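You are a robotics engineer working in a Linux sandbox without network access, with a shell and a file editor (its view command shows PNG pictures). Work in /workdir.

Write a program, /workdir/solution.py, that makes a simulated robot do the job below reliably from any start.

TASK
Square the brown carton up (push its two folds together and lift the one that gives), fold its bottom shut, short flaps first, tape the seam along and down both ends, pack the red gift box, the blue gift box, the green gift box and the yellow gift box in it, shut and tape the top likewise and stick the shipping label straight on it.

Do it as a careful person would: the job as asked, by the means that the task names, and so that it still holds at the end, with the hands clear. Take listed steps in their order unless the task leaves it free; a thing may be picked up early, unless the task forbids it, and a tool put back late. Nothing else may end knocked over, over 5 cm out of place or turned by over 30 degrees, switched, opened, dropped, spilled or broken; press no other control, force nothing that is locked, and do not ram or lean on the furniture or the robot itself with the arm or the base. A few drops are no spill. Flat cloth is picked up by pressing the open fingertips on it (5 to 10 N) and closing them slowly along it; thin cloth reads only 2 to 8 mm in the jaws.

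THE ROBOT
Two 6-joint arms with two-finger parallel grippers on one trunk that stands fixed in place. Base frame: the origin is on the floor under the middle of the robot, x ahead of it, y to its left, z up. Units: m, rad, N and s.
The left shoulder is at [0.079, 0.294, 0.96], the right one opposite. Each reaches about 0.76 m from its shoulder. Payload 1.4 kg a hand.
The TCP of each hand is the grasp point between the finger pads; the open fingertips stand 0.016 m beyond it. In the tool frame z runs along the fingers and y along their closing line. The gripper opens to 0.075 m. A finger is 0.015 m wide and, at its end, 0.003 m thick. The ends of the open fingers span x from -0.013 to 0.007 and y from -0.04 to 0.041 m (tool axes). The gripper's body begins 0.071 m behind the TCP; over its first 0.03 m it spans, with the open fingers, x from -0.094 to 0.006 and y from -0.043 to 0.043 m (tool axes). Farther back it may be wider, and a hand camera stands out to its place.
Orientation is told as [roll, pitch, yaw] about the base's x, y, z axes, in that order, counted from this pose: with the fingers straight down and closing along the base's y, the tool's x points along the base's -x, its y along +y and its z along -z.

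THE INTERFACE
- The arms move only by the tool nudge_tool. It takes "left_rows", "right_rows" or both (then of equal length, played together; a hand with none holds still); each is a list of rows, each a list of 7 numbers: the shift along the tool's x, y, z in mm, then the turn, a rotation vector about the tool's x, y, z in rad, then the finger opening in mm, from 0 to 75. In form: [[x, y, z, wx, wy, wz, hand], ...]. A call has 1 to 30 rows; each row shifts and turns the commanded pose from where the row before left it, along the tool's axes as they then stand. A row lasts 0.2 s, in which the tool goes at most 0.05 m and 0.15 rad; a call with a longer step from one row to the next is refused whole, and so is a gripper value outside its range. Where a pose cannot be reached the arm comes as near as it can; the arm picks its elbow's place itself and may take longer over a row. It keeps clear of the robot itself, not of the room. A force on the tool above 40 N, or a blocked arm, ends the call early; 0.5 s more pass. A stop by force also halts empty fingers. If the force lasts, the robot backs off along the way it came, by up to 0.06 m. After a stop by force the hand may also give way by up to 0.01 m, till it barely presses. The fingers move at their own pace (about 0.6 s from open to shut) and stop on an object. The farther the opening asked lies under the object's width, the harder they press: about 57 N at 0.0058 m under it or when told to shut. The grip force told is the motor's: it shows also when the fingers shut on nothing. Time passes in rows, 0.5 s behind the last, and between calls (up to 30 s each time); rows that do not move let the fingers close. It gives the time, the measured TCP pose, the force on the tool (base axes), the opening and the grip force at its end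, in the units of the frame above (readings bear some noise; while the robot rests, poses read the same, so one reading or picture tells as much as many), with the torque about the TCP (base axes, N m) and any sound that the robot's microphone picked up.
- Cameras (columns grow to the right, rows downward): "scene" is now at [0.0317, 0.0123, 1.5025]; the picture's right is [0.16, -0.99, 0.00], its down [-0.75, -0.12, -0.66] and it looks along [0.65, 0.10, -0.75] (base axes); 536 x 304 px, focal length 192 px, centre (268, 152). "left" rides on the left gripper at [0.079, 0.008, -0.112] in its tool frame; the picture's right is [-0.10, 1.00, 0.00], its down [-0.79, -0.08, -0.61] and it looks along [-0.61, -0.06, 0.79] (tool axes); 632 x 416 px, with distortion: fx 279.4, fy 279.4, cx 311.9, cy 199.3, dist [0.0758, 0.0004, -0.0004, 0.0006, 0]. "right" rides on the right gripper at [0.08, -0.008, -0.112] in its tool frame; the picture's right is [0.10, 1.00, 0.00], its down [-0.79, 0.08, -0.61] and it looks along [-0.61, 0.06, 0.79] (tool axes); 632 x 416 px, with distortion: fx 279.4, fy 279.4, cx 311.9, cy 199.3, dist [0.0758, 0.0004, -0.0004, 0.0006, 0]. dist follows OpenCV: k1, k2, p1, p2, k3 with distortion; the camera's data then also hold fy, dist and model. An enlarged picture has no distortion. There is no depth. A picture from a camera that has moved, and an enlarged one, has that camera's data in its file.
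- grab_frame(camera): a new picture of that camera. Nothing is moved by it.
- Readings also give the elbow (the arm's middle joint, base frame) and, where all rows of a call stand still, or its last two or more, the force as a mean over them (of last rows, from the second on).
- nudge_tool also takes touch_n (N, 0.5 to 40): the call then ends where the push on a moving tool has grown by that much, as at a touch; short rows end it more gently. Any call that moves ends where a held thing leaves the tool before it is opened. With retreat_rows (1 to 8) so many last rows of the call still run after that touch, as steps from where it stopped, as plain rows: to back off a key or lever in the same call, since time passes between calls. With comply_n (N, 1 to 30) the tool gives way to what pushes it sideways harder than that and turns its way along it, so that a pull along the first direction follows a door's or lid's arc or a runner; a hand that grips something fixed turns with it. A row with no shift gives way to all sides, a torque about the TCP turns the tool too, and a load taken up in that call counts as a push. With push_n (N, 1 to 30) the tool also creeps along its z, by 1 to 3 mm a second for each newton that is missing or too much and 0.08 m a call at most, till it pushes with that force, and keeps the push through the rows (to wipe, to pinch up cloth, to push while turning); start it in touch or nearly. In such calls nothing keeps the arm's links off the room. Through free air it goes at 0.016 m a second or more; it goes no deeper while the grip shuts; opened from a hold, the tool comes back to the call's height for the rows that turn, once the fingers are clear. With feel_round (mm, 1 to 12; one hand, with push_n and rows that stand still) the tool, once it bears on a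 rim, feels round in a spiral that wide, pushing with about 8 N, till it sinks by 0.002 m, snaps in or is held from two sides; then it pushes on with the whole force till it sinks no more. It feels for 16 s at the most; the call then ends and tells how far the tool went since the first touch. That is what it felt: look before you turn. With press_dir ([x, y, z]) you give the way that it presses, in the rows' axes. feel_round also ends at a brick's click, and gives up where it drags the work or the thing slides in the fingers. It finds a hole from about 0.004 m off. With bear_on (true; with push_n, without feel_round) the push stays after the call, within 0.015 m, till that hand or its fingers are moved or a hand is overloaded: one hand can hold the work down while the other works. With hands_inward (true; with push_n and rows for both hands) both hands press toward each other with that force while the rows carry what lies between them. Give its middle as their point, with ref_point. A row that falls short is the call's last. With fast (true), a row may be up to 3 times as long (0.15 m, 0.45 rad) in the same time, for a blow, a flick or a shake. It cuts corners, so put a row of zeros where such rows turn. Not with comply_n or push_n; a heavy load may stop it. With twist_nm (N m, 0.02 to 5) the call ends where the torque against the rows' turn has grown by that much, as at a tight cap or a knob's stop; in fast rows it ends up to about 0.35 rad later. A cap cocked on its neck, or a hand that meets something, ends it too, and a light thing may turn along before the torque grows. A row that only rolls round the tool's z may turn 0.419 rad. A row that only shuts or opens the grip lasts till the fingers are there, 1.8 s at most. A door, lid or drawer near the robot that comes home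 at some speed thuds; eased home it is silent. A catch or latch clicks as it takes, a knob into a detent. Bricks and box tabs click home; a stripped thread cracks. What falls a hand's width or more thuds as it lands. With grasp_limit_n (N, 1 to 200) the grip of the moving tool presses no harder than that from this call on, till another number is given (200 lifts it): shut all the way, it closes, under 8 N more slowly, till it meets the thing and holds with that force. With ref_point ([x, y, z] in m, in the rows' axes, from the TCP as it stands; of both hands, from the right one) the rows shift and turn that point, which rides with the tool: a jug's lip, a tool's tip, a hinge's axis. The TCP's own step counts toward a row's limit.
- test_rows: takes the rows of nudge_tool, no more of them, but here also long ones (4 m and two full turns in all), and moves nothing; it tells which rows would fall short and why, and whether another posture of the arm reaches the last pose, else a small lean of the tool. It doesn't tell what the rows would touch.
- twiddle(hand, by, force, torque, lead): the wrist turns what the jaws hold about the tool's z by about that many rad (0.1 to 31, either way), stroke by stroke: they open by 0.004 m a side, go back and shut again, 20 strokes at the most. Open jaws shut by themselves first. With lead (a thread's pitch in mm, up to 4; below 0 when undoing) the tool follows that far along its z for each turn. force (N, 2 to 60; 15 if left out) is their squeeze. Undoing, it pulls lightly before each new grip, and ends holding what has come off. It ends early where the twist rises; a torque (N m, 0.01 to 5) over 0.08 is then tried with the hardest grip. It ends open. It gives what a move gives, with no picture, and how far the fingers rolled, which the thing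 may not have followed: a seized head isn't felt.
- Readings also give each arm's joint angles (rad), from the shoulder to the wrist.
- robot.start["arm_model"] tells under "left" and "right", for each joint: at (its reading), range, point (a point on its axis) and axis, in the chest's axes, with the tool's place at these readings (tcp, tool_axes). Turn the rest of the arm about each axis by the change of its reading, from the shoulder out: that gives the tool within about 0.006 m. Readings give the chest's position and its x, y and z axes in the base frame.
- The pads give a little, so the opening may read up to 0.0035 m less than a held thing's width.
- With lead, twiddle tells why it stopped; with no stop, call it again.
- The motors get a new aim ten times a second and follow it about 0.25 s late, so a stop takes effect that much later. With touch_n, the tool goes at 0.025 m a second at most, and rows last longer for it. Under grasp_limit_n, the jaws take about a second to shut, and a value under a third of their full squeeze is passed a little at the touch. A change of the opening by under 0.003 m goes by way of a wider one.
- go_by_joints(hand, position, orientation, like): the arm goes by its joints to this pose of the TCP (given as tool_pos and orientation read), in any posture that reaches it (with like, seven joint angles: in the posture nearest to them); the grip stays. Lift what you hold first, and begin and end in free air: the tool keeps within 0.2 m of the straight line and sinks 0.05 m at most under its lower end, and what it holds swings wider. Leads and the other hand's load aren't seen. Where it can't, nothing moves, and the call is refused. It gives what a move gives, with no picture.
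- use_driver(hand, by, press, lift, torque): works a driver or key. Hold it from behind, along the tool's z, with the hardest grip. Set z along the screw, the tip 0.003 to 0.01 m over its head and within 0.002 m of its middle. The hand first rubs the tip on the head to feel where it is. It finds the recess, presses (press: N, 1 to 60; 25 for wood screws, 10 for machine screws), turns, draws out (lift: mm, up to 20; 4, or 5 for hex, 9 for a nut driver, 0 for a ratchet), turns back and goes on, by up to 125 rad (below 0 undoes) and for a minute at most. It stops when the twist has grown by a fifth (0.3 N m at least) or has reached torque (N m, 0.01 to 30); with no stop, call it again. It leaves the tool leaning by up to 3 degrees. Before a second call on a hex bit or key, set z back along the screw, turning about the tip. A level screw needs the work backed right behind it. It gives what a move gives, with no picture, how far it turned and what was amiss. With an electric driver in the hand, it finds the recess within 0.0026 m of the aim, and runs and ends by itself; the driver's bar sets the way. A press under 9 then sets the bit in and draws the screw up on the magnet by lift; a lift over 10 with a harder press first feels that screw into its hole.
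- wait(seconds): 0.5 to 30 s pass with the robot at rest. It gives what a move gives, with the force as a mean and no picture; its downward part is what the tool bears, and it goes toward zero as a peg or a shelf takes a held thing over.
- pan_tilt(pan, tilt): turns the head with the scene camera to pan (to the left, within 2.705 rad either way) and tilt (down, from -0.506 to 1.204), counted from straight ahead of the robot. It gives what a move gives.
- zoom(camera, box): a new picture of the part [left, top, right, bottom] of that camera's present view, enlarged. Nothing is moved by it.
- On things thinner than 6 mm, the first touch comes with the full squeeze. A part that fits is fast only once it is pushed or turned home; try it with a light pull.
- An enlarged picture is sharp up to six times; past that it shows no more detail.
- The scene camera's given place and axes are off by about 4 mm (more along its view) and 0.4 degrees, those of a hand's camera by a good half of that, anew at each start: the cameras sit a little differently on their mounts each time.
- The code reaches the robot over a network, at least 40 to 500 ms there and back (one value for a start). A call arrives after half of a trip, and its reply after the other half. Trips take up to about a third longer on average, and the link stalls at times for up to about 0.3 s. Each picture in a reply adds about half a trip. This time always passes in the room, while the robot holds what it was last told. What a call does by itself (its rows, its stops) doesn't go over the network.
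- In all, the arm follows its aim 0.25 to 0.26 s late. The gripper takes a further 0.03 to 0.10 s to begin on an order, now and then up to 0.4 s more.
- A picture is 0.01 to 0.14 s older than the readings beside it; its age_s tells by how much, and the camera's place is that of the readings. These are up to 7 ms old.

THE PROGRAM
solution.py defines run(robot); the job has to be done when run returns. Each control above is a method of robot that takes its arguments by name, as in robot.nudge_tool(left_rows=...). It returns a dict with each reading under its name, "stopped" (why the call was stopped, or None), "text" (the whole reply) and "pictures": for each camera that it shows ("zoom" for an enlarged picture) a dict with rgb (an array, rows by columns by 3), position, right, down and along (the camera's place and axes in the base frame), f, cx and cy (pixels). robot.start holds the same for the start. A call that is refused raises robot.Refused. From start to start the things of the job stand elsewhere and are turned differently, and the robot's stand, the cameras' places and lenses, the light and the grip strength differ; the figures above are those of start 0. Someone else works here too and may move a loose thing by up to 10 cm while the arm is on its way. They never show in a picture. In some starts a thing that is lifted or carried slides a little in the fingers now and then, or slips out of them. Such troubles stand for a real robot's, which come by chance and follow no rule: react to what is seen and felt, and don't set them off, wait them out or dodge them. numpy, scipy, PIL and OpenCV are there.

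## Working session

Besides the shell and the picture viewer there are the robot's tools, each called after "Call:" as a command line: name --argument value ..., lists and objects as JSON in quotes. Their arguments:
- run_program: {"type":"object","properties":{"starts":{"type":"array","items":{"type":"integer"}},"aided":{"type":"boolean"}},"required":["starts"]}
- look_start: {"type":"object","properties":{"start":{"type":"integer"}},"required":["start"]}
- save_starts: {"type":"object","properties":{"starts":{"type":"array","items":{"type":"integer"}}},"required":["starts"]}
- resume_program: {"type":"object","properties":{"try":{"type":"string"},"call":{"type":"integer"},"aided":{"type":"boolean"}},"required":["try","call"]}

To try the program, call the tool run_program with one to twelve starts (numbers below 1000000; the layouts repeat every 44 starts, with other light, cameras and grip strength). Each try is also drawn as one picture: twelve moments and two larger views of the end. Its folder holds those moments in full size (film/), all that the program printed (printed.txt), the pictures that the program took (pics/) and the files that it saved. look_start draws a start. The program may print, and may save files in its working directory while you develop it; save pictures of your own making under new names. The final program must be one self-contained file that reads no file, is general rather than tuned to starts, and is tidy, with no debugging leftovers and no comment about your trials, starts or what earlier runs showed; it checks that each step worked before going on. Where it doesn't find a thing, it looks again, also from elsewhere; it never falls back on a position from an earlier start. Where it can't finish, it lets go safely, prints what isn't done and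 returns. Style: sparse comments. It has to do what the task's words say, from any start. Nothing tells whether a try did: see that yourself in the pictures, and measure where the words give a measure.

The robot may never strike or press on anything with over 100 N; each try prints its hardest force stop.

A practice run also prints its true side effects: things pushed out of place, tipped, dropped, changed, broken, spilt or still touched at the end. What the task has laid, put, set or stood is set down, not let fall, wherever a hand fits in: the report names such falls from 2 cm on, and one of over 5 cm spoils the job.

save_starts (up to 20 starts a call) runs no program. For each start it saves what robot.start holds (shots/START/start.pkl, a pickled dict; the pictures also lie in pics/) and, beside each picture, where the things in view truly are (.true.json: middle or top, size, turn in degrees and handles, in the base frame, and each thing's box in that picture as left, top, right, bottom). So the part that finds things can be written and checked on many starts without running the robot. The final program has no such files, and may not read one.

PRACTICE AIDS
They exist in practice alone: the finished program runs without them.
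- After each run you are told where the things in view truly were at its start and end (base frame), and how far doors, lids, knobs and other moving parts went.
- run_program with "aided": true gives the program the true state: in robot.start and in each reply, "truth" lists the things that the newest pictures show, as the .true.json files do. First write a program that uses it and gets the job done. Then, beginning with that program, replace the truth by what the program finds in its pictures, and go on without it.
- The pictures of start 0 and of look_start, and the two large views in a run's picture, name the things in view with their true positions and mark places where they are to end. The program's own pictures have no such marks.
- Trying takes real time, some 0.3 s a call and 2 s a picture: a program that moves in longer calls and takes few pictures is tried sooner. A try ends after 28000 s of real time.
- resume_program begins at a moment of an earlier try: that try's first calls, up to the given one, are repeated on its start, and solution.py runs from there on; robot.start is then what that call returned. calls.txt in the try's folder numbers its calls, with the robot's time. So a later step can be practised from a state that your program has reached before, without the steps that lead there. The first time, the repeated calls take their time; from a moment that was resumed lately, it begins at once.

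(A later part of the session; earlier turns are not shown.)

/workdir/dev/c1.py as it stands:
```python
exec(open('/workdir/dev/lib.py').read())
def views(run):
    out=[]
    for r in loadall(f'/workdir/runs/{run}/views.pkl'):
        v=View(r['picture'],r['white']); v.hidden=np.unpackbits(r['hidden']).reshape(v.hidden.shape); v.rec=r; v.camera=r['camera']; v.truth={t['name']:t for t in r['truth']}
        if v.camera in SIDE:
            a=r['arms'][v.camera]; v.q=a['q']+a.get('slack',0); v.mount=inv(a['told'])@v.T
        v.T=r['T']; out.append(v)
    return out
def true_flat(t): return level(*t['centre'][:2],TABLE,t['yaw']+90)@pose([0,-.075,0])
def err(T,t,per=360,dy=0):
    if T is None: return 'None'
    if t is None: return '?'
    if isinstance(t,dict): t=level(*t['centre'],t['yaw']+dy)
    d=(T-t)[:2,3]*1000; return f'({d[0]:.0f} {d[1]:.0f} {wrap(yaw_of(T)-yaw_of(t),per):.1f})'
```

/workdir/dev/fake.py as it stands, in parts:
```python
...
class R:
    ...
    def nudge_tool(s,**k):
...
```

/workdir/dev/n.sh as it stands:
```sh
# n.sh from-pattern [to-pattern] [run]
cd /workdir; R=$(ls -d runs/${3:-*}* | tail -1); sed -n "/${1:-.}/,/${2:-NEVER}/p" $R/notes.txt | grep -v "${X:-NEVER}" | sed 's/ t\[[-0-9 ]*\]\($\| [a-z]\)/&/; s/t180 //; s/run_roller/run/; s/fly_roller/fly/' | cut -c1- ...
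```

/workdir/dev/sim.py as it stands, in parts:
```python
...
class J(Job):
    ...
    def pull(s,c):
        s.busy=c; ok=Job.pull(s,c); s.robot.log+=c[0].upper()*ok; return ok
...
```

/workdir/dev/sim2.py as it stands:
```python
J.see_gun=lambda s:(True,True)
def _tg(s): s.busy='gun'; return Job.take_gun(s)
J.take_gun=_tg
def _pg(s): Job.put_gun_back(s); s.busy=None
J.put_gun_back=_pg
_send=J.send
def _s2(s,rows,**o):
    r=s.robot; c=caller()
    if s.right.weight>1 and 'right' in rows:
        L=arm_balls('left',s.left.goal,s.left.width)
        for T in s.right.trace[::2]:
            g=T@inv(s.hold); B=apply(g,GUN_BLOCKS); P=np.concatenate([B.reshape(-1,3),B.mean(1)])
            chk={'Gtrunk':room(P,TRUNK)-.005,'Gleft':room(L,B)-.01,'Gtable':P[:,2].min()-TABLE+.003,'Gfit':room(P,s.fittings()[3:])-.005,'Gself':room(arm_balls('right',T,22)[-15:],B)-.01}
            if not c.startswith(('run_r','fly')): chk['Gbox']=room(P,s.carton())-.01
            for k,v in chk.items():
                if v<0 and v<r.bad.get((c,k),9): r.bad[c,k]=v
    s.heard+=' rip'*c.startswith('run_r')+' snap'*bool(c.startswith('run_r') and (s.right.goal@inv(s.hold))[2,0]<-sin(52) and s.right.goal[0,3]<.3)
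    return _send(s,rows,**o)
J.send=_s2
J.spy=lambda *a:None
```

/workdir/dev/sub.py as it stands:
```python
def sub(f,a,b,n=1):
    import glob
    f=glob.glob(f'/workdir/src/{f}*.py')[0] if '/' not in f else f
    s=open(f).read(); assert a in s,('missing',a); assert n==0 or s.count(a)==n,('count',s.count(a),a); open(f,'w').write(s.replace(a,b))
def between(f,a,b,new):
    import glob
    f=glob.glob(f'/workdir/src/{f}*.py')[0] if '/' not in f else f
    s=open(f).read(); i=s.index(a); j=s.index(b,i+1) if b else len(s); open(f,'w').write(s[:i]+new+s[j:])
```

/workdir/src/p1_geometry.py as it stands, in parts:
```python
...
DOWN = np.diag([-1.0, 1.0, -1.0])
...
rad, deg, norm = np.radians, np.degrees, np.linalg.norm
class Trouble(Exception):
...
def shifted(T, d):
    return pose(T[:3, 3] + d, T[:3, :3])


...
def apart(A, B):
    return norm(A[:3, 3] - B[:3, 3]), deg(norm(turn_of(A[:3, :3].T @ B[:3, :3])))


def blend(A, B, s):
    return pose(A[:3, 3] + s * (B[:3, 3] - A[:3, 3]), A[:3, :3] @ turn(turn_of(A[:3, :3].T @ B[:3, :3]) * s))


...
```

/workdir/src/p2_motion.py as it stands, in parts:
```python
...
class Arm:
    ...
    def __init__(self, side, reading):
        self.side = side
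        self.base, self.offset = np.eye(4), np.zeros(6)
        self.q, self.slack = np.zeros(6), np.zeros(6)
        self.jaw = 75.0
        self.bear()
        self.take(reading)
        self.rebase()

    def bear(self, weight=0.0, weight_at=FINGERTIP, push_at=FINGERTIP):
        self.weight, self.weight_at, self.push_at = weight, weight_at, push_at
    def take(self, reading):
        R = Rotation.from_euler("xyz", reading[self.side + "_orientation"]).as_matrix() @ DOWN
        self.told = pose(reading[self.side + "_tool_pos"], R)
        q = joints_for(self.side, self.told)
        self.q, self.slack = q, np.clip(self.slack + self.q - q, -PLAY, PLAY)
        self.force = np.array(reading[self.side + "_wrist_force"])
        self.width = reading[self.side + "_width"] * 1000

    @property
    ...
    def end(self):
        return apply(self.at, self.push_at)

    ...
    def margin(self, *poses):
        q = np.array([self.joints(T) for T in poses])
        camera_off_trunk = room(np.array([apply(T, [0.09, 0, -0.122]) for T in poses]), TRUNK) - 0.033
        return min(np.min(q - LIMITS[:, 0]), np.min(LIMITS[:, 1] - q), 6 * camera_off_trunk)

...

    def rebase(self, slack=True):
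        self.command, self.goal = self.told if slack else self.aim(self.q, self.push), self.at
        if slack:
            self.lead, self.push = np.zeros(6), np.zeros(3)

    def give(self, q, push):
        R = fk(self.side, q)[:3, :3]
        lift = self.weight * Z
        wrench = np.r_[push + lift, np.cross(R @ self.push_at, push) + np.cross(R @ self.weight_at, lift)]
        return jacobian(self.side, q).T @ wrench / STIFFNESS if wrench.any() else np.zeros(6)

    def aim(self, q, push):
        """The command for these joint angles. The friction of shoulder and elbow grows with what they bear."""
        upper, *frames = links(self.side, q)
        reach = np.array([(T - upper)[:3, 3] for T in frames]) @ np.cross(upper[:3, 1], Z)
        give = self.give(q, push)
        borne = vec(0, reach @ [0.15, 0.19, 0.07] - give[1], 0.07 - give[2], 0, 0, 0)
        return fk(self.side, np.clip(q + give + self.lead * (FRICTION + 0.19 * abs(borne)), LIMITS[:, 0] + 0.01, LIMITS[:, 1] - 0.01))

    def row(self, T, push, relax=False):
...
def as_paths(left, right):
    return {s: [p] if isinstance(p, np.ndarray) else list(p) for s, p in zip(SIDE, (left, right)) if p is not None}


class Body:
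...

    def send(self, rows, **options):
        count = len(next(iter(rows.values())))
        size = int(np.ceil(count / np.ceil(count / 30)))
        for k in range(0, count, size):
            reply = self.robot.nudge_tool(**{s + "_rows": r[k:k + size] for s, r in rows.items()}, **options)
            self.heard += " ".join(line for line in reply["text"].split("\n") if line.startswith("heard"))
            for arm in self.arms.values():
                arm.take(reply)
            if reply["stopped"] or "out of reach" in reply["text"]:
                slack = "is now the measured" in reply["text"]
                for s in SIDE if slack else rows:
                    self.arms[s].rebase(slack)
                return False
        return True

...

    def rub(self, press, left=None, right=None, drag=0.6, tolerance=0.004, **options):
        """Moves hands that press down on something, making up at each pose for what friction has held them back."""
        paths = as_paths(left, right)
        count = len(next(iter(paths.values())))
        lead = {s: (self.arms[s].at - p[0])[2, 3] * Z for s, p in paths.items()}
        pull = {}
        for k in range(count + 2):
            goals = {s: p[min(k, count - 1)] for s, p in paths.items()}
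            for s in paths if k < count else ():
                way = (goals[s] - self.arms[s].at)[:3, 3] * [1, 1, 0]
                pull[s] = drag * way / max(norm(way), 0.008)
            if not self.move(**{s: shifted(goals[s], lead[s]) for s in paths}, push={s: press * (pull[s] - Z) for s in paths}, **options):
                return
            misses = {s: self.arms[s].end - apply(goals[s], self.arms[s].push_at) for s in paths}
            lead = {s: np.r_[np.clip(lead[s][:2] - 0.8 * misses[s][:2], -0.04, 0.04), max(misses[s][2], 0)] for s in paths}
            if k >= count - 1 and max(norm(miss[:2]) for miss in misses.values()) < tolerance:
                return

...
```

```bash
cd /workdir && W=200 bash dev/n.sh "== 7 tape" "== 8" 047_start11 | head -40; W=200 bash dev/n.sh "## out" "## pitch" 049 
```

```text
== 7 tape @179 372s
   found tape gun (338 -365 769) 2
 #181 take_gun:1321 r(294 -384 826) e(-5 -0 -3) F(-0 -1 -0) w60 B(408 -2 861) y17 w91 b[90 90 87 90]
 #183 take_gun:1323 r(289 -381 749) e(-9 4 -0) F(-4 0 2) w60 B(408 -2 861) y17 w91 b[90 90 87 90]
 #184 take_gun:1324 r(293 -381 748) e(-6 3 -1) F(-1 -1 2) w60 B(408 -2 861) y17 w91 b[90 90 88 90]
 #185 take_gun:1324 r(293 -382 748) e(-6 3 -1) F(0 -0 2) w60 B(408 -2 861) y17 w91 b[90 90 88 90]
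 #186 take_gun:1325 r(295 -382 748) e(-4 2 -1) F(2 0 0) w22 B(408 -2 861) y17 w90 b[90 90 88 90]
 #187 take_gun:1327 r(478 -408 867) e(-3 3 -2) F(-0 -1 -7) w22 B(408 -2 861) y17 w90 b[90 90 88 90]
 #190 tape_seam:1439 r(548 33 947) e(-0 -2 -9) F(-0 1 -5) w22 B(408 -2 861) y17 w90 b[90 90 88 90]
 #192 fly:1393 (-137 -1 -41) p77 d(0 0) T(-133 3 -53) B(408 -2 861) y17 w90 b[90 90 88 90]
 #193 bear_down:1396 l(402 -6 915) e(2 3 -1) F(-0 -1 13) w75 B(408 -2 861) y17 w90 b[90 90 87 90]
 #194 run:1382 (-123 -2 -43) p77 d(0 0) T(-125 0 -58) B(408 -2 861) y17 w91 b[90 90 86 90]
 #195 run:1382 (-121 -2 -43) p77 d(2 1) T(-123 1 -58) B(407 -3 861) y17 w91 b[90 90 86 90]
 #196 run:1382 (-117 -2 -31) p77 d(5 1) T(-126 1 -45) B(405 -4 861) y17 w91 b[90 90 86 90] rip
 #197 run:1382 (-116 -2 -15) p76 d(6 2) T(-124 1 -27) B(405 -4 861) y17 w91 b[90 90 86 90] rip
 #198 run:1382 (-117 -2 -9) p75 d(3 3) T(-124 2 -21) B(405 -4 861) y17 w91 b[90 90 86 90]
 #199 run:1382 (-115 -2 -7) p76 d(2 3) T(-125 3 -20) B(405 -4 861) y17 w91 b[90 90 86 90] rip
 #200 bear_down:1396 l(403 -6 915) e(3 4 -1) F(0 0 12) w75 B(405 -4 861) y17 w91 b[90 90 86 90]
 #201 fly:1393 (-126 2 24) p67 d(0 0) T(-131 4 13) B(405 -4 861) y17 w91 b[90 90 86 90] snap
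 #203 fly:1393 (-95 2 27) p65 d(0 0) T(-99 0 17) B(405 -4 861) y17 w91 b[90 90 86 90]
 #204 run:1382 (-95 -2 20) p63 d(0 0) T(-99 -4 11) B(405 -4 861) y17 w91 b[90 90 90 90] rip
 #205 run:1382 (-88 -0 19) p61 d(-0 1) T(-95 -2 12) B(405 -4 861) y17 w91 b[90 90 90 90]
 #206 tape_top:1414 l(380 11 943) e(2 1 -3) F(2 -3 0) w75 B(405 -4 861) y17 w91 b[90 90 90 90]
 #207 tape_top:1415 l(421 142 951) e(1 -0 -3) F(-2 0 -1) w40 B(405 -4 861) y17 w91 b[90 90 90 90]
 #209 run:1382 (-70 -1 19) p58 d(2 1) T(-76 1 12) B(405 -4 861) y17 w91 b[90 90 90 90] rip
 #210 run:1382 (-51 0 18) p56 d(3 1) T(-57 4 11) B(405 -4 861) y17 w91 b[90 90 90 90] rip
 #211 run:1382 (-31 1 18) p54 d(4 1) T(-39 4 12) B(405 -4 861) y17 w91 b[90 90 90 90] rip
 #212 run:1382 (-15 1 18) p50 d(3 1) T(-22 4 12) B(405 -4 861) y17 w91 b[90 90 90 90] rip
 #213 run:1382 (3 1 17) p47 d(4 0) T(-6 4 12) B(405 -4 861) y17 w91 b[90 90 90 90] rip
 #214 run:1382 (23 1 17) p47 d(4 -0) T(15 4 11) B(405 -4 861) y17 w91 b[90 90 90 90] rip
 #215 run:1382 (39 1 16) p45 d(4 -1) T(31 4 11) B(405 -4 861) y17 w91 b[90 90 90 90] rip
 #216 tape_top:1419 l(456 17 930) e(-2 -0 -5) F(-4 2 -1) w40 B(405 -4 861) y17 w91 b[90 90 90 90]
 #217 tape_top:1420 l(455 20 915) e(-2 2 0) F(0 1 14) w40 B(406 -6 861) y17 w91 b[90 90 90 90]
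 #219 run:1382 (57 2 16) p43 d(4 -1) T(50 -0 11) B(406 -7 861) y17 w91 b[90 90 90 90] rip
 #220 run:1382 (73 2 16) p41 d(5 -2) T(66 -0 12) B(406 -7 861) y17 w91 b[90 90 90 90] rip
 #221 run:1382 (89 1 16) p41 d(6 -2) T(82 -3 12) B(406 -7 861) y17 w91 b[90 90 90 90] rip
 #222 run:1382 (104 1 16) p40 d(6 -3) T(97 -3 11) B(406 -7 861) y17 w91 b[90 90 90 90] rip
 #223 fly:1393 (139 3 -9) p39 d(0 0) T(134 -0 -17) B(406 -8 861) y17 w91 b[90 90 90 90]
 #224 bear_down:1396 l(454 19 913) e(-3 1 -2) F(0 1 15) w40 B(406 -8 861) y17 w91 b[90 90 90 90]
 #225 run:1382 (128 3 -6) p39 d(0 0) T(125 -5 -14) B(406 -7 861) y17 w91 b[90 90 90 90] rip
## out
 #194 fly:1394 (-139 0 -38) p76 d(0 0) T(-137 3 -49) B(408 -2 861) y17 w90 b[90 90 86 90]
 #195 run:1383 (-123 -0 -42) p77 d(0 0) T(-126 4 -57) B(408 -2 861) y17 w91 b[90 90 86 90]
 #196 run:1383 (-122 -0 -29) p76 d(3 0) T(-123 5 -44) B(408 -2 861) y17 w91 b[90 90 86 90] rip
 #197 run:1383 (-122 -1 -18) p76 d(4 0) T(-126 1 -33) B(408 -2 861) y17 w91 b[90 90 86 90] rip
 #198 run:1383 (-120 -1 -5) p76 d(6 1) T(-125 1 -19) B(408 -3 861) y17 w91 b[90 90 86 90] rip
 #199 steps:1647 r(523 27 902) e(-1 -0 -0) F(-4 -0 -5) w22 B(408 -2 861) y17 w91 b[90 90 86 90]
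@@ (-126 1 -19) p76 []
 #200 steps:1647 r(527 28 897) e(-2 -1 -5) F(-7 0 -4) w22 B(408 -2 861) y17 w91 b[90 90 86 90]
@@ (-127 2 -25) p77 []
 #201 steps:1647 r(532 28 896) e(-2 -2 -6) F(-6 -1 -5) w22 B(408 -2 861) y17 w91 b[90 90 86 90]
@@ (-132 1 -26) p77 []
 #202 steps:1647 r(530 28 880) e(-8 -4 -23) F(7 1 -4) w22 B(408 -2 861) y17 w91 b[90 90 86 90] snap
@@ (-130 1 -44) p78 ['heard: snap']
## down
 #203 fly:1394 (-126 1 -60) p79 d(0 0) T(-127 1 -74) B(408 -2 861) y17 w91 b[90 90 86 90]
 #204 run:1383 (-119 0 -40) p76 d(0 0) T(-124 2 -55) B(405 -4 861) y17 w92 b[90 90 86 90]
 #205 run:1383 (-118 0 -25) p77 d(2 -0) T(-124 2 -40) B(405 -4 861) y17 w92 b[90 90 86 90] rip
 #206 run:1383 (-118 -1 -18) p75 d(2 -0) T(-124 2 -32) B(405 -4 861) y17 w92 b[90 90 86 90] rip
 #207 run:1383 (-117 -1 -8) p76 d(3 0) T(-124 2 -21) B(405 -4 861) y17 w92 b[90 90 86 90]
 #208 steps:1647 r(522 27 899) e(-2 -1 -3) F(3 -0 -4) w22 B(405 -4 861) y17 w92 b[90 90 86 90] rip
@@ (-128 2 -22) p76 ['heard: rip']
 #209 steps:1647 r(524 27 899) e(-1 -1 4) F(2 0 -3) w22 B(405 -4 861) y17 w92 b[90 90 86 90]
@@ (-129 2 -22) p76 []
 #210 steps:1647 r(522 25 880) e(-3 -2 -9) F(-2 1 -5) w22 B(405 -4 861) y17 w92 b[90 90 86 90]
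@@ (-123 2 -42) p78 []
 #211 steps:1647 r(522 25 879) e(-2 -2 -2) F(7 -0 -4) w22 B(405 -4 861) y17 w92 b[90 90 86 90] snap
@@ (-125 2 -44) p77 ['heard: snap']
## pitch
```

```bash
cd /workdir && cat dev/sub.py; cat dev/sim.sh; wc -l dev/sim*.py; cat dev/sim.py; grep -h "   >" runs/04*/notes.txt | sed 's/[0-9.]\+/N/g' | sort | uniq -c | sort -rn | cut -c1-230 | head -20
```

```text
def sub(f,a,b,n=1):
    import glob
    f=glob.glob(f'/workdir/src/{f}*.py')[0] if '/' not in f else f
    s=open(f).read(); assert a in s,('missing',a); assert n==0 or s.count(a)==n,('count',s.count(a),a); open(f,'w').write(s.replace(a,b))
def between(f,a,b,new):
    import glob
    f=glob.glob(f'/workdir/src/{f}*.py')[0] if '/' not in f else f
    s=open(f).read(); i=s.index(a); j=s.index(b,i+1) if b else len(s); open(f,'w').write(s[:i]+new+s[j:])
cd /workdir; export OMP_NUM_THREADS=1; echo "$@" | xargs -n $(( ($#+1)/2 )) -P2 python3 dev/sim.py 2>&1 | sort -n -s | cut -c1-${W:-330}
  62 dev/sim.py
  20 dev/sim2.py
  82 total
# kinematic dry run with belief = truth: reach, clearances
exec(open('/workdir/dev/c1.py').read())
import inspect,time,traceback
def caller():
    f=inspect.currentframe().f_back
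    while f.f_code.co_name in ('send','move','swing','settle','grip','nudge_tool','hop','rub','carry','<lambda>','_s2'): f=f.f_back
    return f'{f.f_code.co_name}:{f.f_lineno}'
note=lambda *a:None
class R:
    def __init__(s,n):
        s.start=pickle.load(open(f'/workdir/shots/{n}/start.pkl','rb')); s.s=dict(s.start,stopped=None,text=''); s.t=0; s.bad={}; s.n=0
class J(Job):
    def send(s,rows,**o):
        r=s.robot; r.t+=.2*len(next(iter(rows.values())))+.8; r.n+=1; c=caller()
        def bad(k,v):
            if v<r.bad.get((c,k),9): r.bad[c,k]=v
        for i in range(0,max(len(a.trace) for a in s.arms.values()),2):
            T={h:(a.trace[min(i,len(a.trace)-1)] if a.trace else a.goal) for h,a in s.arms.items()}
            S={h:arm_balls(h,T[h],s.arms[h].width) for h in SIDE}
            if (g:=gap(S['left'],S['right']))<.012: bad('arms',g)
            for h in rows:
                if (m:=s.arms[h].margin(T[h]))<.02: bad(h[0]+'margin',m)
                if (m:=getattr(s,'wall',.5)-max(S[h][:,1]+S[h][:,3]))<0: bad('wall',m)
                if (m:=min(S[h][:,2]-S[h][:,3])-TABLE)<-.004: bad('table',m)
                if s.label is not None:
                    for nm,b in list(zip(('gun','gun','gun','feeder','leaflet'),s.fittings()))+[(k,apply(G,GIFT_BLOCK)) for k,G in s.gifts.items() if k!=s.busy]:
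                        if (m:=room(S[h],[b]))<.003 and nm!=s.busy: bad(h[0]+nm,m)
                    if s.box is not None and c.split(':')[0] in ('park','pick','pack_one','take_gun','put_gun_back','take_label') and (m:=room(S[h],s.carton()))<.004: bad(h[0]+'box',m)
        for a in s.arms.values():
            a.trace=[]; a.told=a.command=a.goal; a.q=a.joints(a.goal); a.width=max(a.jaw,(55 if a.side=='left' and s.busy in COLOURS else 22 if s.busy=='gun' and a.side=='right' else 0))
        return True
    busy=None
    def pick(s,c,f): s.busy=c; s.robot.log+=c[0]; return Job.pick(s,c,f)
    def pull(s,c):
        s.busy=c; ok=Job.pull(s,c); s.robot.log+=c[0].upper()*ok; return ok
    def bring_flat(s): s.busy=None; Job.bring_flat(s)
    def find(s,name,finder,colour,z,size,last=None): return last
    def find_box(s,hands_free=True): s.seen_flaps=s.upper; return True
    def survey(s):
        t=s.t; s.park(); s.flat=true_flat(t['brown carton']) if 'brown carton' in t else level(.51,-.09,TABLE,0)
        l=t.get('shipping label',dict(centre=[.696,-.305,.815],yaw=-81)); s.label=level(*l['centre'],l['yaw']+90)
        g=t.get('red tape gun',dict(centre=[.48,-.48,.769],yaw=10)); s.gun=s.home=level(*g['centre'],g['yaw'])
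        s.gifts={c:level(*t[c+' gift box']['centre'],t[c+' gift box']['yaw']+90) for c in COLOURS}
        d=max(max(T[0,3] for T in s.gifts.values())+.05,s.flat[0,3]+.14,s.label[0,3]-.03)
        s.leaflet=[apply(pose([d,.1,TABLE],rot(Y,25)),block((0,-.26,0),(.05,.26,.3)))]
        s.front=d-.44; s.wall=float(np.clip(max(max(T[1,3] for T in s.gifts.values())+.12,s.gun[1,3]+.95),.49,.64)); s.front,s.wall={11:(.14,.69),3:(.347,.528),16:(.251,.63),13:(.193,.486),1:(.292,.534)}.get(n,(s.front,s.wall)); s.eyes.look=lambda *a:None; s.choose_place()
J.is_packed=lambda s,c:True
gift_in=lambda *a,**k:None
_row=Arm.row
def row(s,T,p,relax=False): s.trace=s.trace+[T]; return _row(s,T,p,relax)
Arm.row=row; Arm.trace=[]
if os.path.exists('/workdir/dev/sim2.py'): exec(open('/workdir/dev/sim2.py').read())
skip=os.environ.get('SKIP','').split()
for n in map(int,sys.argv[1:]):
    r=R(n); r.log=''; j=J(r); j.t=truth0(n); t0=time.time(); e=''
    for name,step in j.steps():
        if name=='clear' and name in skip: j.gifts={c:level(x,y,.756,a) for c,(x,y,a) in zip(COLOURS,((.5,.43,0),(.5,.31,0),(.385,.43,0),(.385,.31,0)))}; continue
        try: step()
        except Trouble as x: e=f'{name}: {x} {[f"{f.name}:{f.lineno}" for f in traceback.extract_tb(x.__traceback__)[1:-1]]}'; break
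        if name==os.environ.get("STOP"): r.log+=" "+str([c for c in COLOURS if not j.ready(c,j.gifts[c])]); break
        if name=='clear': r.log+=' '+str([c for c in COLOURS if not j.ready(c,j.gifts[c])])
    print(n,j.place[:2,3],r.log,f'{r.t:.0f}s {r.n}c cpu{time.time()-t0:.0f}',e,' '.join(f'{c}/{k}{v*1000:.0f}' for (c,k),v in r.bad.items()),flush=True)
     12    > heard: rip
     10    > the left forearm leant on something, up to N N
      3    > stopped in row N (left hand): the held thing left the tool; the commanded pose is now the measured one
      3    > stopped in row N (left hand): the force on the tool changed by as much as was asked; the commanded pose now lies on the row's line, as far along as the tool got
      2    > heard: snap
      2    > heard: rip, rip
      1    > stopped in row N (right hand): the force on the tool passed its limit at N N (the readings are from after the stop); the commanded pose is now the measured one
      1    > right hand out of reach, approached as far as the arm can: row N (row N: the arm can't take that pose from this posture; short by N m and N rad)
```

```bash
cd /workdir && ls runs/047_start3; ls shots | tr '\n' ' '; python3 -c "
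import pickle
s=pickle.load(open('shots/3/start.pkl','rb')); print([k for k in s])"; df -h /workdir | tail -1; du -sh runs
```

```text
calls.txt
film
film.png
moves.pkl
notes.txt
pics
printed.txt
solution.py
state_108.90_0.330.pkl
state_143.40_0.321.pkl
state_269.60_0.323.pkl
state_293.90_0.421.pkl
state_315.50_0.417.pkl
state_345.40_0.378.pkl
state_405.50_0.376.pkl
state_545.60_0.322.pkl
state_600.00_0.322.pkl
state_624.20_0.321.pkl
state_663.50_0.398.pkl
views.pkl
0 1 10 11 12 13 14 15 16 17 18 19 2 3 4 5 6 7 8 9 ['stopped', 'text', 'time', 'left_tool_pos', 'left_orientation', 'left_wrist_force', 'left_moment', 'left_width', 'left_gripper_force', 'left_joint angles', 'left_elbow', 'right_tool_pos', 'right_orientation', 'right_wrist_force', 'right_moment', 'right_width', 'right_gripper_force', 'right_joint angles', 'right_elbow', 'chest position', 'chest axes', 'head pan, tilt', 'pictures', 'arm_model']
/dev/vda        252G  3.4G   78G   5% /
1.9G	runs
```

```bash
cd /workdir && grep -l "leant" runs/*/notes.txt; grep -h -A1 "leant" runs/04*/notes.txt | cut -c1-170 | head -24; cat dev/sim2.py; cat dev/c1.py
```

```text
runs/030_start2/notes.txt
runs/036_start1/notes.txt
runs/043_start1/notes.txt
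runs/044_start1/notes.txt
runs/049_start11/notes.txt
   > the left forearm leant on something, up to 5 N
 #387 stow:1033 l(416 67 764) e(-3 -1 -1) F(1 -1 1) w62 r(57 44 0)t0 b(52 -42 1)t0 g(-38 28 0)t0 B(392 46 788) y90 t0 w92 b[90 90 90 90]
--
   > the left forearm leant on something, up to 10 N
 #378 stow:1038 l(419 61 770) e(-1 -0 3) F(-2 0 1) w62 r(60 39 0)t0 b(58 -37 1)t0 g(-33 29 0)t5 B(392 42 788) y91 t0 w92 b[90 90 - 90]
--
   > the left forearm leant on something, up to 9 N
 #397 stow:1034 l(362 53 785) e(14 -6 18) F(-2 3 1) w56 r(60 40 0)t0 b(59 -37 1)t0 g(-31 30 0)t5 y(-23 -25 23)t11 B(391 41 788) y91 t0 w92 b[90 90 - 90]
   > the left forearm leant on something, up to 7 N
 #398 stow:1033 l(347 61 804) e(4 3 -5) F(1 -0 -1) w56 r(60 40 1)t0 b(59 -37 0)t0 g(-32 31 0)t5 y(-30 -37 44)t14 B(389 41 788) y90 t0 w92 b[90 90 - 90]
   > the left forearm leant on something, up to 9 N
 #399 stow:1034 l(358 49 785) e(15 -9 18) F(-0 -0 1) w56 r(59 39 1)t2 b(62 -36 3)t2 g(-31 30 1)t5 y(-20 -28 24)t12 B(390 41 789) y89 t1 w92 b[90 90 - 90]
   > the left forearm leant on something, up to 8 N
 #400 stow:1033 l(344 57 805) e(6 -1 -4) F(2 -2 -1) w56 r(60 40 0)t0 b(62 -36 0)t0 g(-32 30 0)t5 y(-27 -38 43)t15 B(388 41 788) y89 t0 w92 b[90 90 - 90]
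   > the left forearm leant on something, up to 10 N
 #401 stow:1034 l(356 46 785) e(18 -12 18) F(-1 2 0) w56 r(60 39 1)t2 b(66 -36 4)t2 g(-31 30 1)t5 y(-16 -29 23)t14 B(389 41 790) y89 t2 w92 b[90 90 - 90]
   > the left forearm leant on something, up to 9 N
 #402 stow:1038 l(356 46 785) e(18 -12 18) F(0 1 2) w62 r(60 39 0)t0 b(67 -34 0)t0 g(-33 37 0)t5 y(-14 -30 -1)t3 B(388 41 788) y88 t0 w92 b[90 90 - 90]
   > the left forearm leant on something, up to 4 N
 #403 stow:1039 l(353 48 794) e(7 -4 -2) F(-5 4 -0) w62 r(60 40 0)t0 b(67 -34 1)t0 g(-33 38 0)t5 y(-14 -29 -1)t3 B(388 41 788) y89 t0 w92 b[90 90 - 90]
--
   > the left forearm leant on something, up to 9 N
 #238 steps:1647 r(461 0 998) e(6 -7 -8) F(-2 0 -6) w22 B(405 -4 861) y17 t180 w92 b[90 90 84 90] snap
J.see_gun=lambda s:(True,True)
def _tg(s): s.busy='gun'; return Job.take_gun(s)
J.take_gun=_tg
def _pg(s): Job.put_gun_back(s); s.busy=None
J.put_gun_back=_pg
_send=J.send
def _s2(s,rows,**o):
    r=s.robot; c=caller()
    if s.right.weight>1 and 'right' in rows:
        L=arm_balls('left',s.left.goal,s.left.width)
        for T in s.right.trace[::2]:
            g=T@inv(s.hold); B=apply(g,GUN_BLOCKS); P=np.concatenate([B.reshape(-1,3),B.mean(1)])
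            chk={'Gtrunk':room(P,TRUNK)-.005,'Gleft':room(L,B)-.01,'Gtable':P[:,2].min()-TABLE+.003,'Gfit':room(P,s.fittings()[3:])-.005,'Gself':room(arm_balls('right',T,22)[-15:],B)-.01}
            if not c.startswith(('run_r','fly')): chk['Gbox']=room(P,s.carton())-.01
            for k,v in chk.items():
                if v<0 and v<r.bad.get((c,k),9): r.bad[c,k]=v
    s.heard+=' rip'*c.startswith('run_r')+' snap'*bool(c.startswith('run_r') and (s.right.goal@inv(s.hold))[2,0]<-sin(52) and s.right.goal[0,3]<.3)
    return _send(s,rows,**o)
J.send=_s2
J.spy=lambda *a:None
exec(open('/workdir/dev/lib.py').read())
def views(run):
    out=[]
    for r in loadall(f'/workdir/runs/{run}/views.pkl'):
        v=View(r['picture'],r['white']); v.hidden=np.unpackbits(r['hidden']).reshape(v.hidden.shape); v.rec=r; v.camera=r['camera']; v.truth={t['name']:t for t in r['truth']}
        if v.camera in SIDE:
            a=r['arms'][v.camera]; v.q=a['q']+a.get('slack',0); v.mount=inv(a['told'])@v.T
        v.T=r['T']; out.append(v)
    return out
def true_flat(t): return level(*t['centre'][:2],TABLE,t['yaw']+90)@pose([0,-.075,0])
def err(T,t,per=360,dy=0):
    if T is None: return 'None'
    if t is None: return '?'
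    if isinstance(t,dict): t=level(*t['centre'],t['yaw']+dy)
    d=(T-t)[:2,3]*1000; return f'({d[0]:.0f} {d[1]:.0f} {wrap(yaw_of(T)-yaw_of(t),per):.1f})'
```

```bash
cd /workdir && for r in 047_start0 047_start3 047_start5 047_start11; do W=130 bash dev/n.sh "== 6 long" "== 7" $r | grep -E "fold_long_flap:|box|:1(29|30)[0-9]" | cut -c1-125; echo; done | head -64;  W=150 bash dev/n.sh "== 16 long" "== 17" 044_start1
```

```text
 #126 fold_long_flap:1271 r(422 -72 996) e(-0 -1 -4) F(3 1 0) w0 B(399 -8 865) y19 t177 w91 b[102 94 -1 0]
 #127 fold_long_flap:1272 r(430 -73 982) e(8 -2 -0) F(1 0 11) w0 B(401 -7 863) y19 t179 w91 b[100 94 -1 -0]
 #128 fold_long_flap:1273 r(418 -26 967) e(13 -8 10) F(1 -8 10) w0 B(402 -3 861) y19 w91 b[99 94 -1 36] t[- 0 2 -]
 #133 fold_long_flap:1273 r(404 0 910) e(5 -0 0) F(2 1 3) w0 B(402 -7 861) y19 w89 b[90 90 -1 88]
   box True (399 -11 861) 20 c88 (90 -2 89 91) | B(400 -9 861) y19 w87 b[90 90 -1 90]
 #137 fold_long_flap:1271 l(344 39 990) e(-6 2 -10) F(-2 3 -0) w0 B(400 -8 861) y19 w87 b[90 90 -1 90]
 #138 fold_long_flap:1272 l(352 40 981) e(2 2 -1) F(-0 -0 12) w0 B(400 -8 861) y19 w87 b[90 90 1 90]
 #140 fold_long_flap:1273 l(376 -32 913) e(1 1 1) F(-1 2 7) w0 B(400 -8 861) y19 w87 b[90 90 86 90]
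 #141 fold_long_flaps:1292 l(369 -16 975) e(1 -4 1) F(-0 -2 -2) w0 B(400 -8 861) y19 w87 b[90 90 48 90]
 #142 fold_long_flaps:1293 l(396 -16 985) e(1 -3 -1) F(-2 3 -2) w75 B(400 -5 861) y19 w87 b[90 90 48 90]
 #143 fold_long_flaps:1294 l(395 -14 917) e(0 -1 1) F(-1 1 10) w75 B(400 -6 861) y19 w87 b[90 90 88 90] t[- - 2 -0]
 #144 fold_long_flaps:1295 r(460 -176 963) e(1 1 -4) F(-3 0 -2) w0 B(400 -7 861) y19 w87 b[90 90 89 90] t[- - 2 0]
   box True (399 -9 861) 19 c87 (90 90 90 90) | B(400 -7 861) y19 w87 b[90 90 89 90] t[- - 2 0]

 #162 fold_long_flap:1271 r(414 -71 998) e(-4 -1 -2) F(3 0 0) w0 B(397 -5 861) y18 w90 b[83 82 -2 0]
 #163 fold_long_flap:1272 r(414 -73 981) e(-4 -3 -1) F(-2 -1 12) w0 B(397 -5 861) y18 w90 b[83 82 -2 2]
 #164 fold_long_flap:1273 r(405 -22 972) e(3 -6 15) F(-1 -6 12) w0 B(396 -1 861) y17 w90 b[84 82 -2 25] t[- -0 3 -]
 #169 fold_long_flap:1273 r(394 2 910) e(-2 -0 1) F(-1 -0 9) w0 B(398 -18 861) y18 w90 b[89 89 -1 85] t[- - -0 4]
   box True (401 -21 861) 18 c91 (90 -2 89 89) | B(398 -17 861) y18 w90 b[90 90 -1 90]
 #173 fold_long_flap:1271 l(349 33 1000) e(-4 3 0) F(-2 1 -1) w0 B(398 -16 861) y18 w90 b[90 90 -1 90]
 #174 fold_long_flap:1272 l(353 34 982) e(-0 5 -0) F(-2 1 10) w0 B(398 -16 861) y18 w90 b[90 90 1 90]
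 #176 fold_long_flap:1273 l(375 -39 911) e(-1 4 -0) F(-0 3 6) w0 B(398 -15 861) y18 w90 b[90 90 87 90]
 #177 fold_long_flaps:1292 l(369 -22 974) e(-1 -1 -1) F(-0 -2 -2) w0 B(398 -15 861) y18 w90 b[90 90 49 90]
 #178 fold_long_flaps:1293 l(395 -23 986) e(-1 -0 -1) F(-1 3 -1) w75 B(397 -13 861) y18 w90 b[90 90 49 90]
 #179 fold_long_flaps:1294 l(393 -18 916) e(-3 5 -0) F(1 1 12) w75 B(398 -13 861) y18 w90 b[90 90 88 90]
 #180 fold_long_flaps:1295 r(455 -194 962) e(2 -4 -5) F(-4 1 -2) w0 B(397 -14 861) y18 w90 b[90 90 88 90]
   box True (401 -19 861) 17 c90 (90 90 90 89) | B(397 -14 861) y18 w90 b[90 90 88 90]

 #178 fold_long_flap:1271 r(416 -71 997) e(1 -1 -3) F(4 -1 1) w0 B(396 -7 864) y17 t179 w90 b[106 92 -1 0]
 #179 fold_long_flap:1272 r(419 -74 978) e(4 -3 -4) F(-1 -1 10) w0 B(398 -6 861) y17 w90 b[104 92 -1 0]
 #180 fold_long_flap:1273 r(407 -30 969) e(8 -13 12) F(-2 -11 12) w0 B(398 0 861) y17 w90 b[104 91 -1 29]
 #185 fold_long_flap:1273 r(396 1 908) e(3 -1 -1) F(2 1 5) w0 B(399 -7 861) y15 w90 b[90 90 -1 88]
   box True (396 -10 861) 15 c90 (90 -2 89 89) | B(398 -8 861) y15 w90 b[90 90 -1 90]
 #189 fold_long_flap:1271 l(347 44 996) e(-4 1 -4) F(-3 0 0) w0 B(398 -8 861) y15 w90 b[90 90 -1 90]
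 #190 fold_long_flap:1272 l(354 43 982) e(3 0 -0) F(-0 1 10) w0 B(397 -7 861) y15 w90 b[90 90 2 90]
 #192 fold_long_flap:1273 l(372 -29 912) e(2 1 0) F(1 2 6) w0 B(397 -7 861) y15 w90 b[90 90 86 90]
 #193 fold_long_flaps:1292 l(367 -9 973) e(2 -0 -2) F(-1 -0 -1) w0 B(397 -6 861) y15 w90 b[90 90 49 90]
 #194 fold_long_flaps:1293 l(389 -13 982) e(-2 -1 -4) F(-1 2 -1) w75 B(397 -4 861) y15 w89 b[90 90 48 90]
 #195 fold_long_flaps:1294 l(391 -13 917) e(-1 -1 1) F(0 0 11) w75 B(397 -4 861) y15 w89 b[90 90 90 90] t[- - 3 -1]
 #196 fold_long_flaps:1295 r(444 -181 963) e(1 0 -3) F(-4 1 -1) w0 B(397 -4 861) y15 w89 b[90 90 90 90] t[- - 3 -0]
   box True (396 -7 861) 15 c90 (90 90 90 89) | B(397 -5 861) y15 w89 b[90 90 90 90] t[- - 3 0]

 #158 fold_long_flap:1271 r(414 -69 999) e(-5 1 -1) F(3 0 0) w0 B(404 -5 861) y17 w88 b[100 95 -1 -1]
 #159 fold_long_flap:1272 r(411 -67 979) e(-8 2 -3) F(-2 -2 13) w0 B(404 -5 861) y17 w88 b[100 95 -1 3]
 #160 fold_long_flap:1273 r(404 -31 973) e(1 -15 16) F(-4 -15 15) w0 B(405 7 861) y16 w89 b[100 94 -1 22] t[-1 - 4 -]
 #165 fold_long_flap:1273 r(396 4 910) e(-1 1 0) F(0 -1 8) w0 B(408 -5 861) y17 w91 b[90 89 -1 86] t[- - -0 4]
   box True (405 -8 861) 16 c91 (90 -2 89 90) | B(408 -3 861) y17 w91 b[90 90 -1 90]
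 #169 fold_long_flap:1271 l(359 44 998) e(0 1 -2) F(-2 1 -1) w0 B(408 -3 861) y17 w91 b[90 90 -1 90]
 #170 fold_long_flap:1272 l(362 45 980) e(3 1 -2) F(-1 1 10) w0 B(408 -3 861) y17 w91 b[90 90 1 90]
 #172 fold_long_flap:1273 l(383 -28 911) e(4 1 -0) F(1 2 6) w0 B(407 -2 861) y17 w91 b[90 90 86 90]
 #173 fold_long_flaps:1292 l(374 -10 975) e(1 -2 0) F(-1 -1 -0) w0 B(408 -2 861) y17 w91 b[90 90 49 90]
 #174 fold_long_flaps:1293 l(398 -12 983) e(-2 -2 -3) F(-2 3 -1) w75 B(408 -1 861) y17 w91 b[90 90 49 90]
 #175 fold_long_flaps:1294 l(399 -7 915) e(-1 2 -1) F(-0 1 11) w75 B(408 -1 861) y17 w91 b[90 90 87 90] t[- - 3 -1]
 #176 fold_long_flaps:1295 r(457 -180 965) e(3 -2 -2) F(-4 1 -2) w0 B(408 -2 861) y17 w91 b[90 90 87 90]
   box True (405 -7 861) 16 c91 (90 90 90 90) | B(408 -3 861) y17 w91 b[90 90 87 90]

== 16 long2 @427 911s
 #428 fold_long_flaps:1265 r(447 -110 924) e(-0 -6 -9) F(-3 0 -1) w0 B(410 1 789) y19 t1 w92 b[90 90 - 90] t[106 109 -1 -1]
 #429 fold_long_flap:1255 r(424 -58 921) e(-4 -4 -6) F(3 0 1) w0 B(409 1 789) y19 t1 w92 b[90 90 - 90] t[106 109 -1 -1]
 #430 fold_long_flap:1256 r(425 -58 906) e(-4 -4 -2) F(-2 -2 13) w0 B(409 1 789) y19 t1 w92 b[90 90 - 90] t[106 109 -1 2]
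 #431 fold_long_flap:1257 r(417 -19 900) e(8 -18 16) F(-2 -13 16) w0 B(414 8 788) y19 t0 w92 b[90 90 - 90] t[105 108 -1 26]
 #432 fold_long_flaps:1267 l(392 62 793) e(-10 25 -23) F(0 6 -2) w49 B(414 8 788) y19 t0 w92 b[90 90 - 90] t[92 96 -2 29]
 #433 fold_long_flaps:1268 l(396 57 930) e(7 7 -3) F(-0 -0 -2) w49 B(415 15 787) y20 t0 w92 b[90 - - 90] t[88 79 -1 27]
 #434 fold_long_flaps:1269 l(334 105 925) e(-3 1 -8) F(3 0 -1) w0 B(415 15 788) y20 t0 w92 b[90 - - 90] t[88 81 -1 32]
 #436 fold_long_flap:1257 r(403 20 837) e(1 3 2) F(1 3 5) w0 B(413 6 788) y20 t0 w92 b[90 90 - 90] t[90 89 -1 86]
 #437 fold_long_flaps:1271 r(472 -11 890) e(1 -1 -3) F(-3 -0 1) w0 B(412 3 788) y20 t0 w92 b[- 90 - 90] t[89 85 -1 48]
 #438 fold_long_flaps:1272 r(472 -13 839) e(2 -6 1) F(-2 -4 13) w0 B(412 3 788) y20 t0 w92 b[90 90 - 90] t[90 90 -1 90]
   box True (410 6 788) 21 c88 (90 -1 90 89) | B(412 3 787) y20 t0 w92 b[- 90 90 90] t[90 90 -1 90]
 #440 fold_long_flap:1255 l(357 56 923) e(-2 2 -3) F(-2 1 0) w0 B(412 3 787) y20 t0 w92 b[- 90 90 90] t[90 90 -1 90]
 #441 fold_long_flap:1256 l(364 55 908) e(5 2 -0) F(-0 1 11) w0 B(412 3 787) y20 t0 w92 b[- 90 90 90] t[90 90 2 90]
 #443 fold_long_flap:1257 l(389 -15 836) e(3 2 -2) F(-2 3 7) w0 B(412 3 787) y20 t0 w92 b[90 - - 90] t[90 90 87 90]
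 #444 fold_long_flaps:1276 l(380 2 899) e(2 -1 -2) F(2 -2 -2) w0 B(412 3 787) y20 t0 w92 b[- 90 90 90] t[90 90 49 90]
 #445 fold_long_flaps:1277 l(404 6 904) e(-1 2 -8) F(-2 2 -0) w75 B(412 3 787) y20 t0 w92 b[- 90 90 90] t[90 90 49 90]
 #446 fold_long_flaps:1278 l(407 5 843) e(2 1 0) F(-1 0 12) w75 B(412 3 787) y20 t0 w92 b[- - 90 90] t[90 90 89 90]
 #447 fold_long_flaps:1279 r(477 -165 888) e(2 -6 -5) F(-4 0 0) w0 B(413 3 787) y20 t0 w92 b[90 - 90 90] t[90 90 89 90]
 #448 park:828 r(346 -362 1163) e(1 -2 -2) F(0 -0 1) w0 B(413 3 787) y20 t0 w92 b[90 - 90 90] t[90 90 89 90]
   box True (410 6 788) 21 c88 (90 89 90 89) | B(412 3 787) y20 t0 w92 b[90 90 - 90] t[90 90 89 90]
== 17 tape2 @450 969s
```

```bash
cd /workdir && cp -r src src_bak_047 && python3 - <<'EOF'
exec(open('dev/sub.py').read())
# ---- motion
sub('p2','''        self.take(reading)
        self.rebase()
''','''        self.take(reading)
        self.relax()
        self.command = self.told
''')
sub('p2','''        self.force = np.array(reading[self.side + "_wrist_force"])
''','''        self.force = np.array(reading[self.side + "_wrist_force"])
        self.angles = [float(a) for a in reading[self.side + "_joint angles"]]
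''')
between('p2','    def rebase(self','    def give(','''    def relax(self):
        self.lead, self.push = np.zeros(6), np.zeros(3)
        self.command, self.goal = self.aim(self.q, self.push), self.at

''')
between('p2','    def send(self','    def rub(','''    def read(self, reply):
        self.heard += " ".join(line for line in reply["text"].split("\\n") if line.startswith("heard"))
        for arm in self.arms.values():
            arm.take(reply)

    def send(self, rows, **options):
        """Plays rows and tells whether they ran to their end."""
        count = len(next(iter(rows.values())))
        size = int(np.ceil(count / np.ceil(count / 30)))
        for k in range(0, count, size):
            try:
                reply = self.robot.nudge_tool(**{s + "_rows": r[k:k + size] for s, r in rows.items()}, **options)
            except self.robot.Refused as refusal:
                reply = {**self.robot.wait(seconds=0.5), "stopped": str(refusal)}
            self.read(reply)
            if reply["stopped"] or "out of reach" in reply["text"]:
                for s, arm in self.arms.items():
                    if s in rows:
                        arm.relax()
                    if s in rows or "is now the measured" in reply["text"]:
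                        self.command_anew(arm)
                if reply["stopped"] and "left the tool" not in reply["text"]:
                    raise Trouble(f"a move was stopped ({reply['stopped']})")
                return False
        return True

    def command_anew(self, arm):
        """Rows count from the last command, which a call that is cut short leaves unknown."""
        orientation = Rotation.from_matrix(arm.command[:3, :3] @ DOWN).as_euler("xyz")
        try:
            self.read(self.robot.go_by_joints(hand=arm.side, position=arm.command[:3, 3].tolist(), orientation=orientation.tolist(), like=arm.angles))
        except self.robot.Refused:
            arm.command = arm.told

    def move(self, left=None, right=None, speed=0.1, spin=30, jaw=None, push=None, rest=0, exact=False, resume=True, **options):
        """Runs one or both hands through their poses, each pushing (N, base axes) as given for them."""
        paths = as_paths(left, right)
        steps = {s: [self.arms[s].goal] for s in paths}
        pushes = {s: [self.arms[s].push] for s in paths}
        for k in range(max(map(len, paths.values()))):
            legs = {s: (steps[s][-1], p[min(k, len(p) - 1)]) for s, p in paths.items()}
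            wanted = {s: np.atleast_2d((push or {}).get(s, np.zeros(3)))[:k + 1][-1] for s in paths}
            seconds = max(max(*np.divide(apart(*legs[s]), (speed, spin)), norm(wanted[s] - pushes[s][-1]) / 18) for s in paths)
            n = max(1, int(np.ceil(seconds / 0.2 - 1e-6)))
            for s in paths:
                steps[s] += [blend(*legs[s], (i + 1) / n) for i in range(n)]
                pushes[s] += list(np.linspace(pushes[s][-1], wanted[s], n + 1)[1:])
        for s in paths:
            if self.arms[s].margin(*steps[s]) < min(0, self.arms[s].margin(steps[s][0])) - 0.05:
                raise Trouble(f"the {s} hand cannot reach its work")
        rows = {}
        for s in paths:
            arm = self.arms[s]
            if jaw is not None:
                arm.jaw = float(jaw[s] if isinstance(jaw, dict) else jaw)
            rows[s] = [arm.row(T, f) for T, f in zip(steps[s][1:], pushes[s][1:])]
            rows[s] += [arm.row(arm.goal, arm.push) for _ in range(rest + 2 * exact)]
            if exact:
                rows[s].append(arm.row(arm.goal, arm.push, relax=True))
        if not self.send(rows, **options) and resume:
            k = np.argmin(sum(np.array([apart(T, self.arms[s].goal) for T in steps[s]]) @ [1, 0.002] for s in paths))
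            self.move(**{s: steps[s][k:] for s in paths}, speed=speed, spin=spin, push={s: pushes[s][k:] for s in paths},
                      rest=rest, exact=exact, resume=False, **options)

''')
sub('p2','''            if not self.move(**{s: shifted(goals[s], lead[s]) for s in paths}, push={s: press * (pull[s] - Z) for s in paths}, **options):
                return
''','''            self.move(**{s: shifted(goals[s], lead[s]) for s in paths}, push={s: press * (pull[s] - Z) for s in paths}, **options)
''')
EOF
grep -n "\.force" src/*.py; sed -n '/== 10 red/,/== 12/p' runs/047_start3/notes.txt | cut -c1-200 | head -70
```

```text
src/p2_motion.py:32:        self.force = np.array(reading[self.side + "_wrist_force"])
== 10 red @280 624s
   box True (402 51 788) 89 c90 (1 -3 1 7) | B(399 56 787) y90 t0 w90 t[0 -0 4 -]
   found red gift box (396 342 756) 20
 #283 pick:957 l(380 339 828) e(-5 1 -1) F(0 0 1) w75 B(399 56 787) y90 t0 w90 b[90 - 90 90] t[0 -0 4 7]
 #285 pick:964 l(385 342 788) e(-4 -0 -1) F(-1 0 -0) w75 B(399 56 788) y90 t0 w90 b[90 90 90 90] t[- -0 4 7]
 #286 pick:965 l(391 342 792) e(2 0 3) F(0 -1 -0) w75 B(399 56 788) y90 t0 w90 b[90 90 90 90] t[- -0 4 7]
 #287 pick:965 l(387 342 789) e(-2 -0 0) F(0 -1 -1) w75 B(399 56 788) y90 t0 w90 b[90 90 90 90] t[- -0 4 7]
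 #288 pick:966 l(385 342 759) e(-4 -0 -0) F(-1 -1 -0) w75 B(399 56 788) y90 t0 w90 b[90 90 90 90] t[- -0 4 7]
 #289 pick:967 l(385 342 759) e(-4 -0 -0) F(-1 -0 -0) w56 B(399 56 788) y90 t0 w90 b[90 90 90 90] t[- -0 4 7]
 #290 pick:969 l(387 342 806) e(-3 -0 -5) F(1 -1 -2) w56 B(399 56 788) y90 t0 w90 b[90 90 90 90] t[- -0 4 7]
 #291 stow:1037 l(402 4 957) e(0 3 1) F(1 -1 0) w56 r(61 2 193)t0 B(399 56 788) y90 t0 w90 b[90 - 90 90] t[0 -0 4 7]
 #292 stow:1038 l(408 4 845) e(-5 4 -1) F(0 -1 -0) w56 r(60 9 82)t2 B(399 56 788) y90 t0 w90 b[90 90 90 90] t[0 -0 4 7]
 #293 stow:1040 l(436 2 814) e(-5 2 0) F(-2 0 -2) w56 r(60 31 50)t11 B(405 55 788) y90 t0 w90 b[90 90 90 90] t[0 - 4 5]
 #294 stow:1041 l(438 2 774) e(-4 2 0) F(1 -1 -2) w56 r(60 30 10)t11 B(406 54 788) y90 t0 w90 b[90 90 90 90] t[-0 - 4 5]
 #295 stow:1045 l(438 2 774) e(-3 2 0) F(0 0 -1) w62 r(61 29 0)t0 B(409 54 788) y90 t0 w90 b[90 90 90 90] t[-0 - 4 5]
 #296 stow:1046 l(431 9 799) e(-4 -1 -3) F(3 -3 -0) w62 r(60 28 0)t0 B(409 54 788) y90 t0 w90 b[90 90 90 90] t[-0 - 4 5]
 #297 stow:1047 l(405 1 886) e(3 1 0) F(-0 1 -1) w40 r(60 28 0)t0 B(409 54 788) y90 t0 w90 b[90 - 90 90] t[-0 -0 4 5]
 #298 stow:1049 l(401 4 955) e(-1 3 -1) F(-2 2 -2) w75 r(60 28 0)t0 B(409 54 788) y90 t0 w90 b[90 - 90 90] t[-0 -0 4 5]
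== 11 blue @300 664s
 #301 park:828 l(345 362 1160) e(-0 2 -5) F(1 -1 2) w75 B(409 54 787) y90 t1 t[-0 -0 4 -]
   box True (412 50 788) 90 c90 (1 -0 0 5) | B(409 54 787) y90 t0 w90 t[-0 -0 4 -]
   found blue gift box (496 340 756) -80
 #304 pick:957 l(487 356 824) e(-6 3 -5) F(-1 1 0) w75 B(409 54 788) y90 t0 w90 b[90 - 90 90] t[-0 -0 4 5]
 #306 pick:964 l(490 356 787) e(-5 5 -2) F(-0 0 -0) w75 B(409 54 788) y90 t0 w90 b[90 - 90 90] t[- -0 4 5]
 #307 pick:965 l(489 356 786) e(-5 4 -3) F(-0 -1 0) w75 B(409 54 788) y90 t0 w90 b[90 - 90 90] t[- -0 4 5]
 #308 pick:965 l(490 356 786) e(-5 4 -3) F(1 0 -0) w75 B(409 54 788) y90 t0 w90 b[90 - 90 90] t[- -0 4 5]
 #309 pick:966 l(487 355 757) e(-7 4 -2) F(-2 -1 0) w75 B(409 54 788) y90 t0 w90 b[90 - 90 90] t[- -0 4 5]
 #310 pick:967 l(487 355 756) e(-8 4 -3) F(-1 -0 -1) w56 B(409 54 788) y90 t0 w90 b[90 - 90 90] t[- -0 4 5]
 #311 pick:969 l(492 356 805) e(-3 4 -6) F(1 0 -2) w56 B(409 54 788) y90 t0 w90 b[90 - 90 90] t[- -0 4 5]
 #312 stow:1037 l(411 0 955) e(-1 2 -1) F(1 0 -2) w56 r(60 28 0)t0 b(66 1 196)t1 B(409 54 787) y90 t0 w90 b[90 - 90 90] t[-0 -0 4 5]
 #313 stow:1038 l(397 4 844) e(-3 5 -2) F(-0 -0 0) w56 r(60 28 0)t0 b(63 -11 83)t3 B(409 54 787) y90 t0 w90 b[90 - 90 90] t[-0 -0 4 5]
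 #314 stow:1040 l(374 2 815) e(2 3 1) F(1 -0 -1) w56 r(60 28 1)t0 b(64 -32 53)t10 B(406 55 788) y91 t0 w90 b[90 - 90 90] t[-1 - 3 5]
 #315 stow:1041 l(371 5 779) e(-1 6 6) F(-1 1 0) w56 r(60 28 0)t0 b(63 -34 18)t11 B(406 55 788) y91 t0 w90 b[90 - 90 90] t[-1 - 4 5]
 #316 stow:1045 l(372 4 779) e(-0 5 5) F(1 -0 -0) w62 r(65 40 0)t0 b(61 -30 0)t0 B(400 54 788) y92 t0 w90 b[90 - 90 90] t[-2 - 4 5]
 #317 stow:1046 l(376 12 798) e(-2 3 -4) F(0 -1 -2) w62 r(65 40 0)t0 b(61 -30 0)t0 B(400 54 788) y92 t0 w90 b[90 - 90 90] t[-2 - 4 5]
 #318 stow:1047 l(415 1 885) e(4 3 -1) F(0 -0 -2) w40 r(65 40 0)t0 b(61 -30 0)t0 B(400 54 787) y92 t0 w90 b[90 - 90 90] t[-2 -0 4 5]
 #319 stow:1049 l(413 3 958) e(1 4 2) F(-4 2 -2) w75 r(65 40 0)t0 b(61 -30 0)t0 B(400 54 788) y92 t0 w90 b[90 - - 90] t[-2 -0 4 5]
 #321 park:828 l(346 362 1162) e(0 2 -3) F(2 -0 2) w75 B(400 54 787) y92 t0 w90 t[-2 -0 4 -]
   box True (403 49 788) 92 c90 (1 0 -1 5) | B(400 54 787) y92 t0 w90 t[-2 -0 4 -]
FAILED blue Trouble('the blue gift box is not to be seen') 
```

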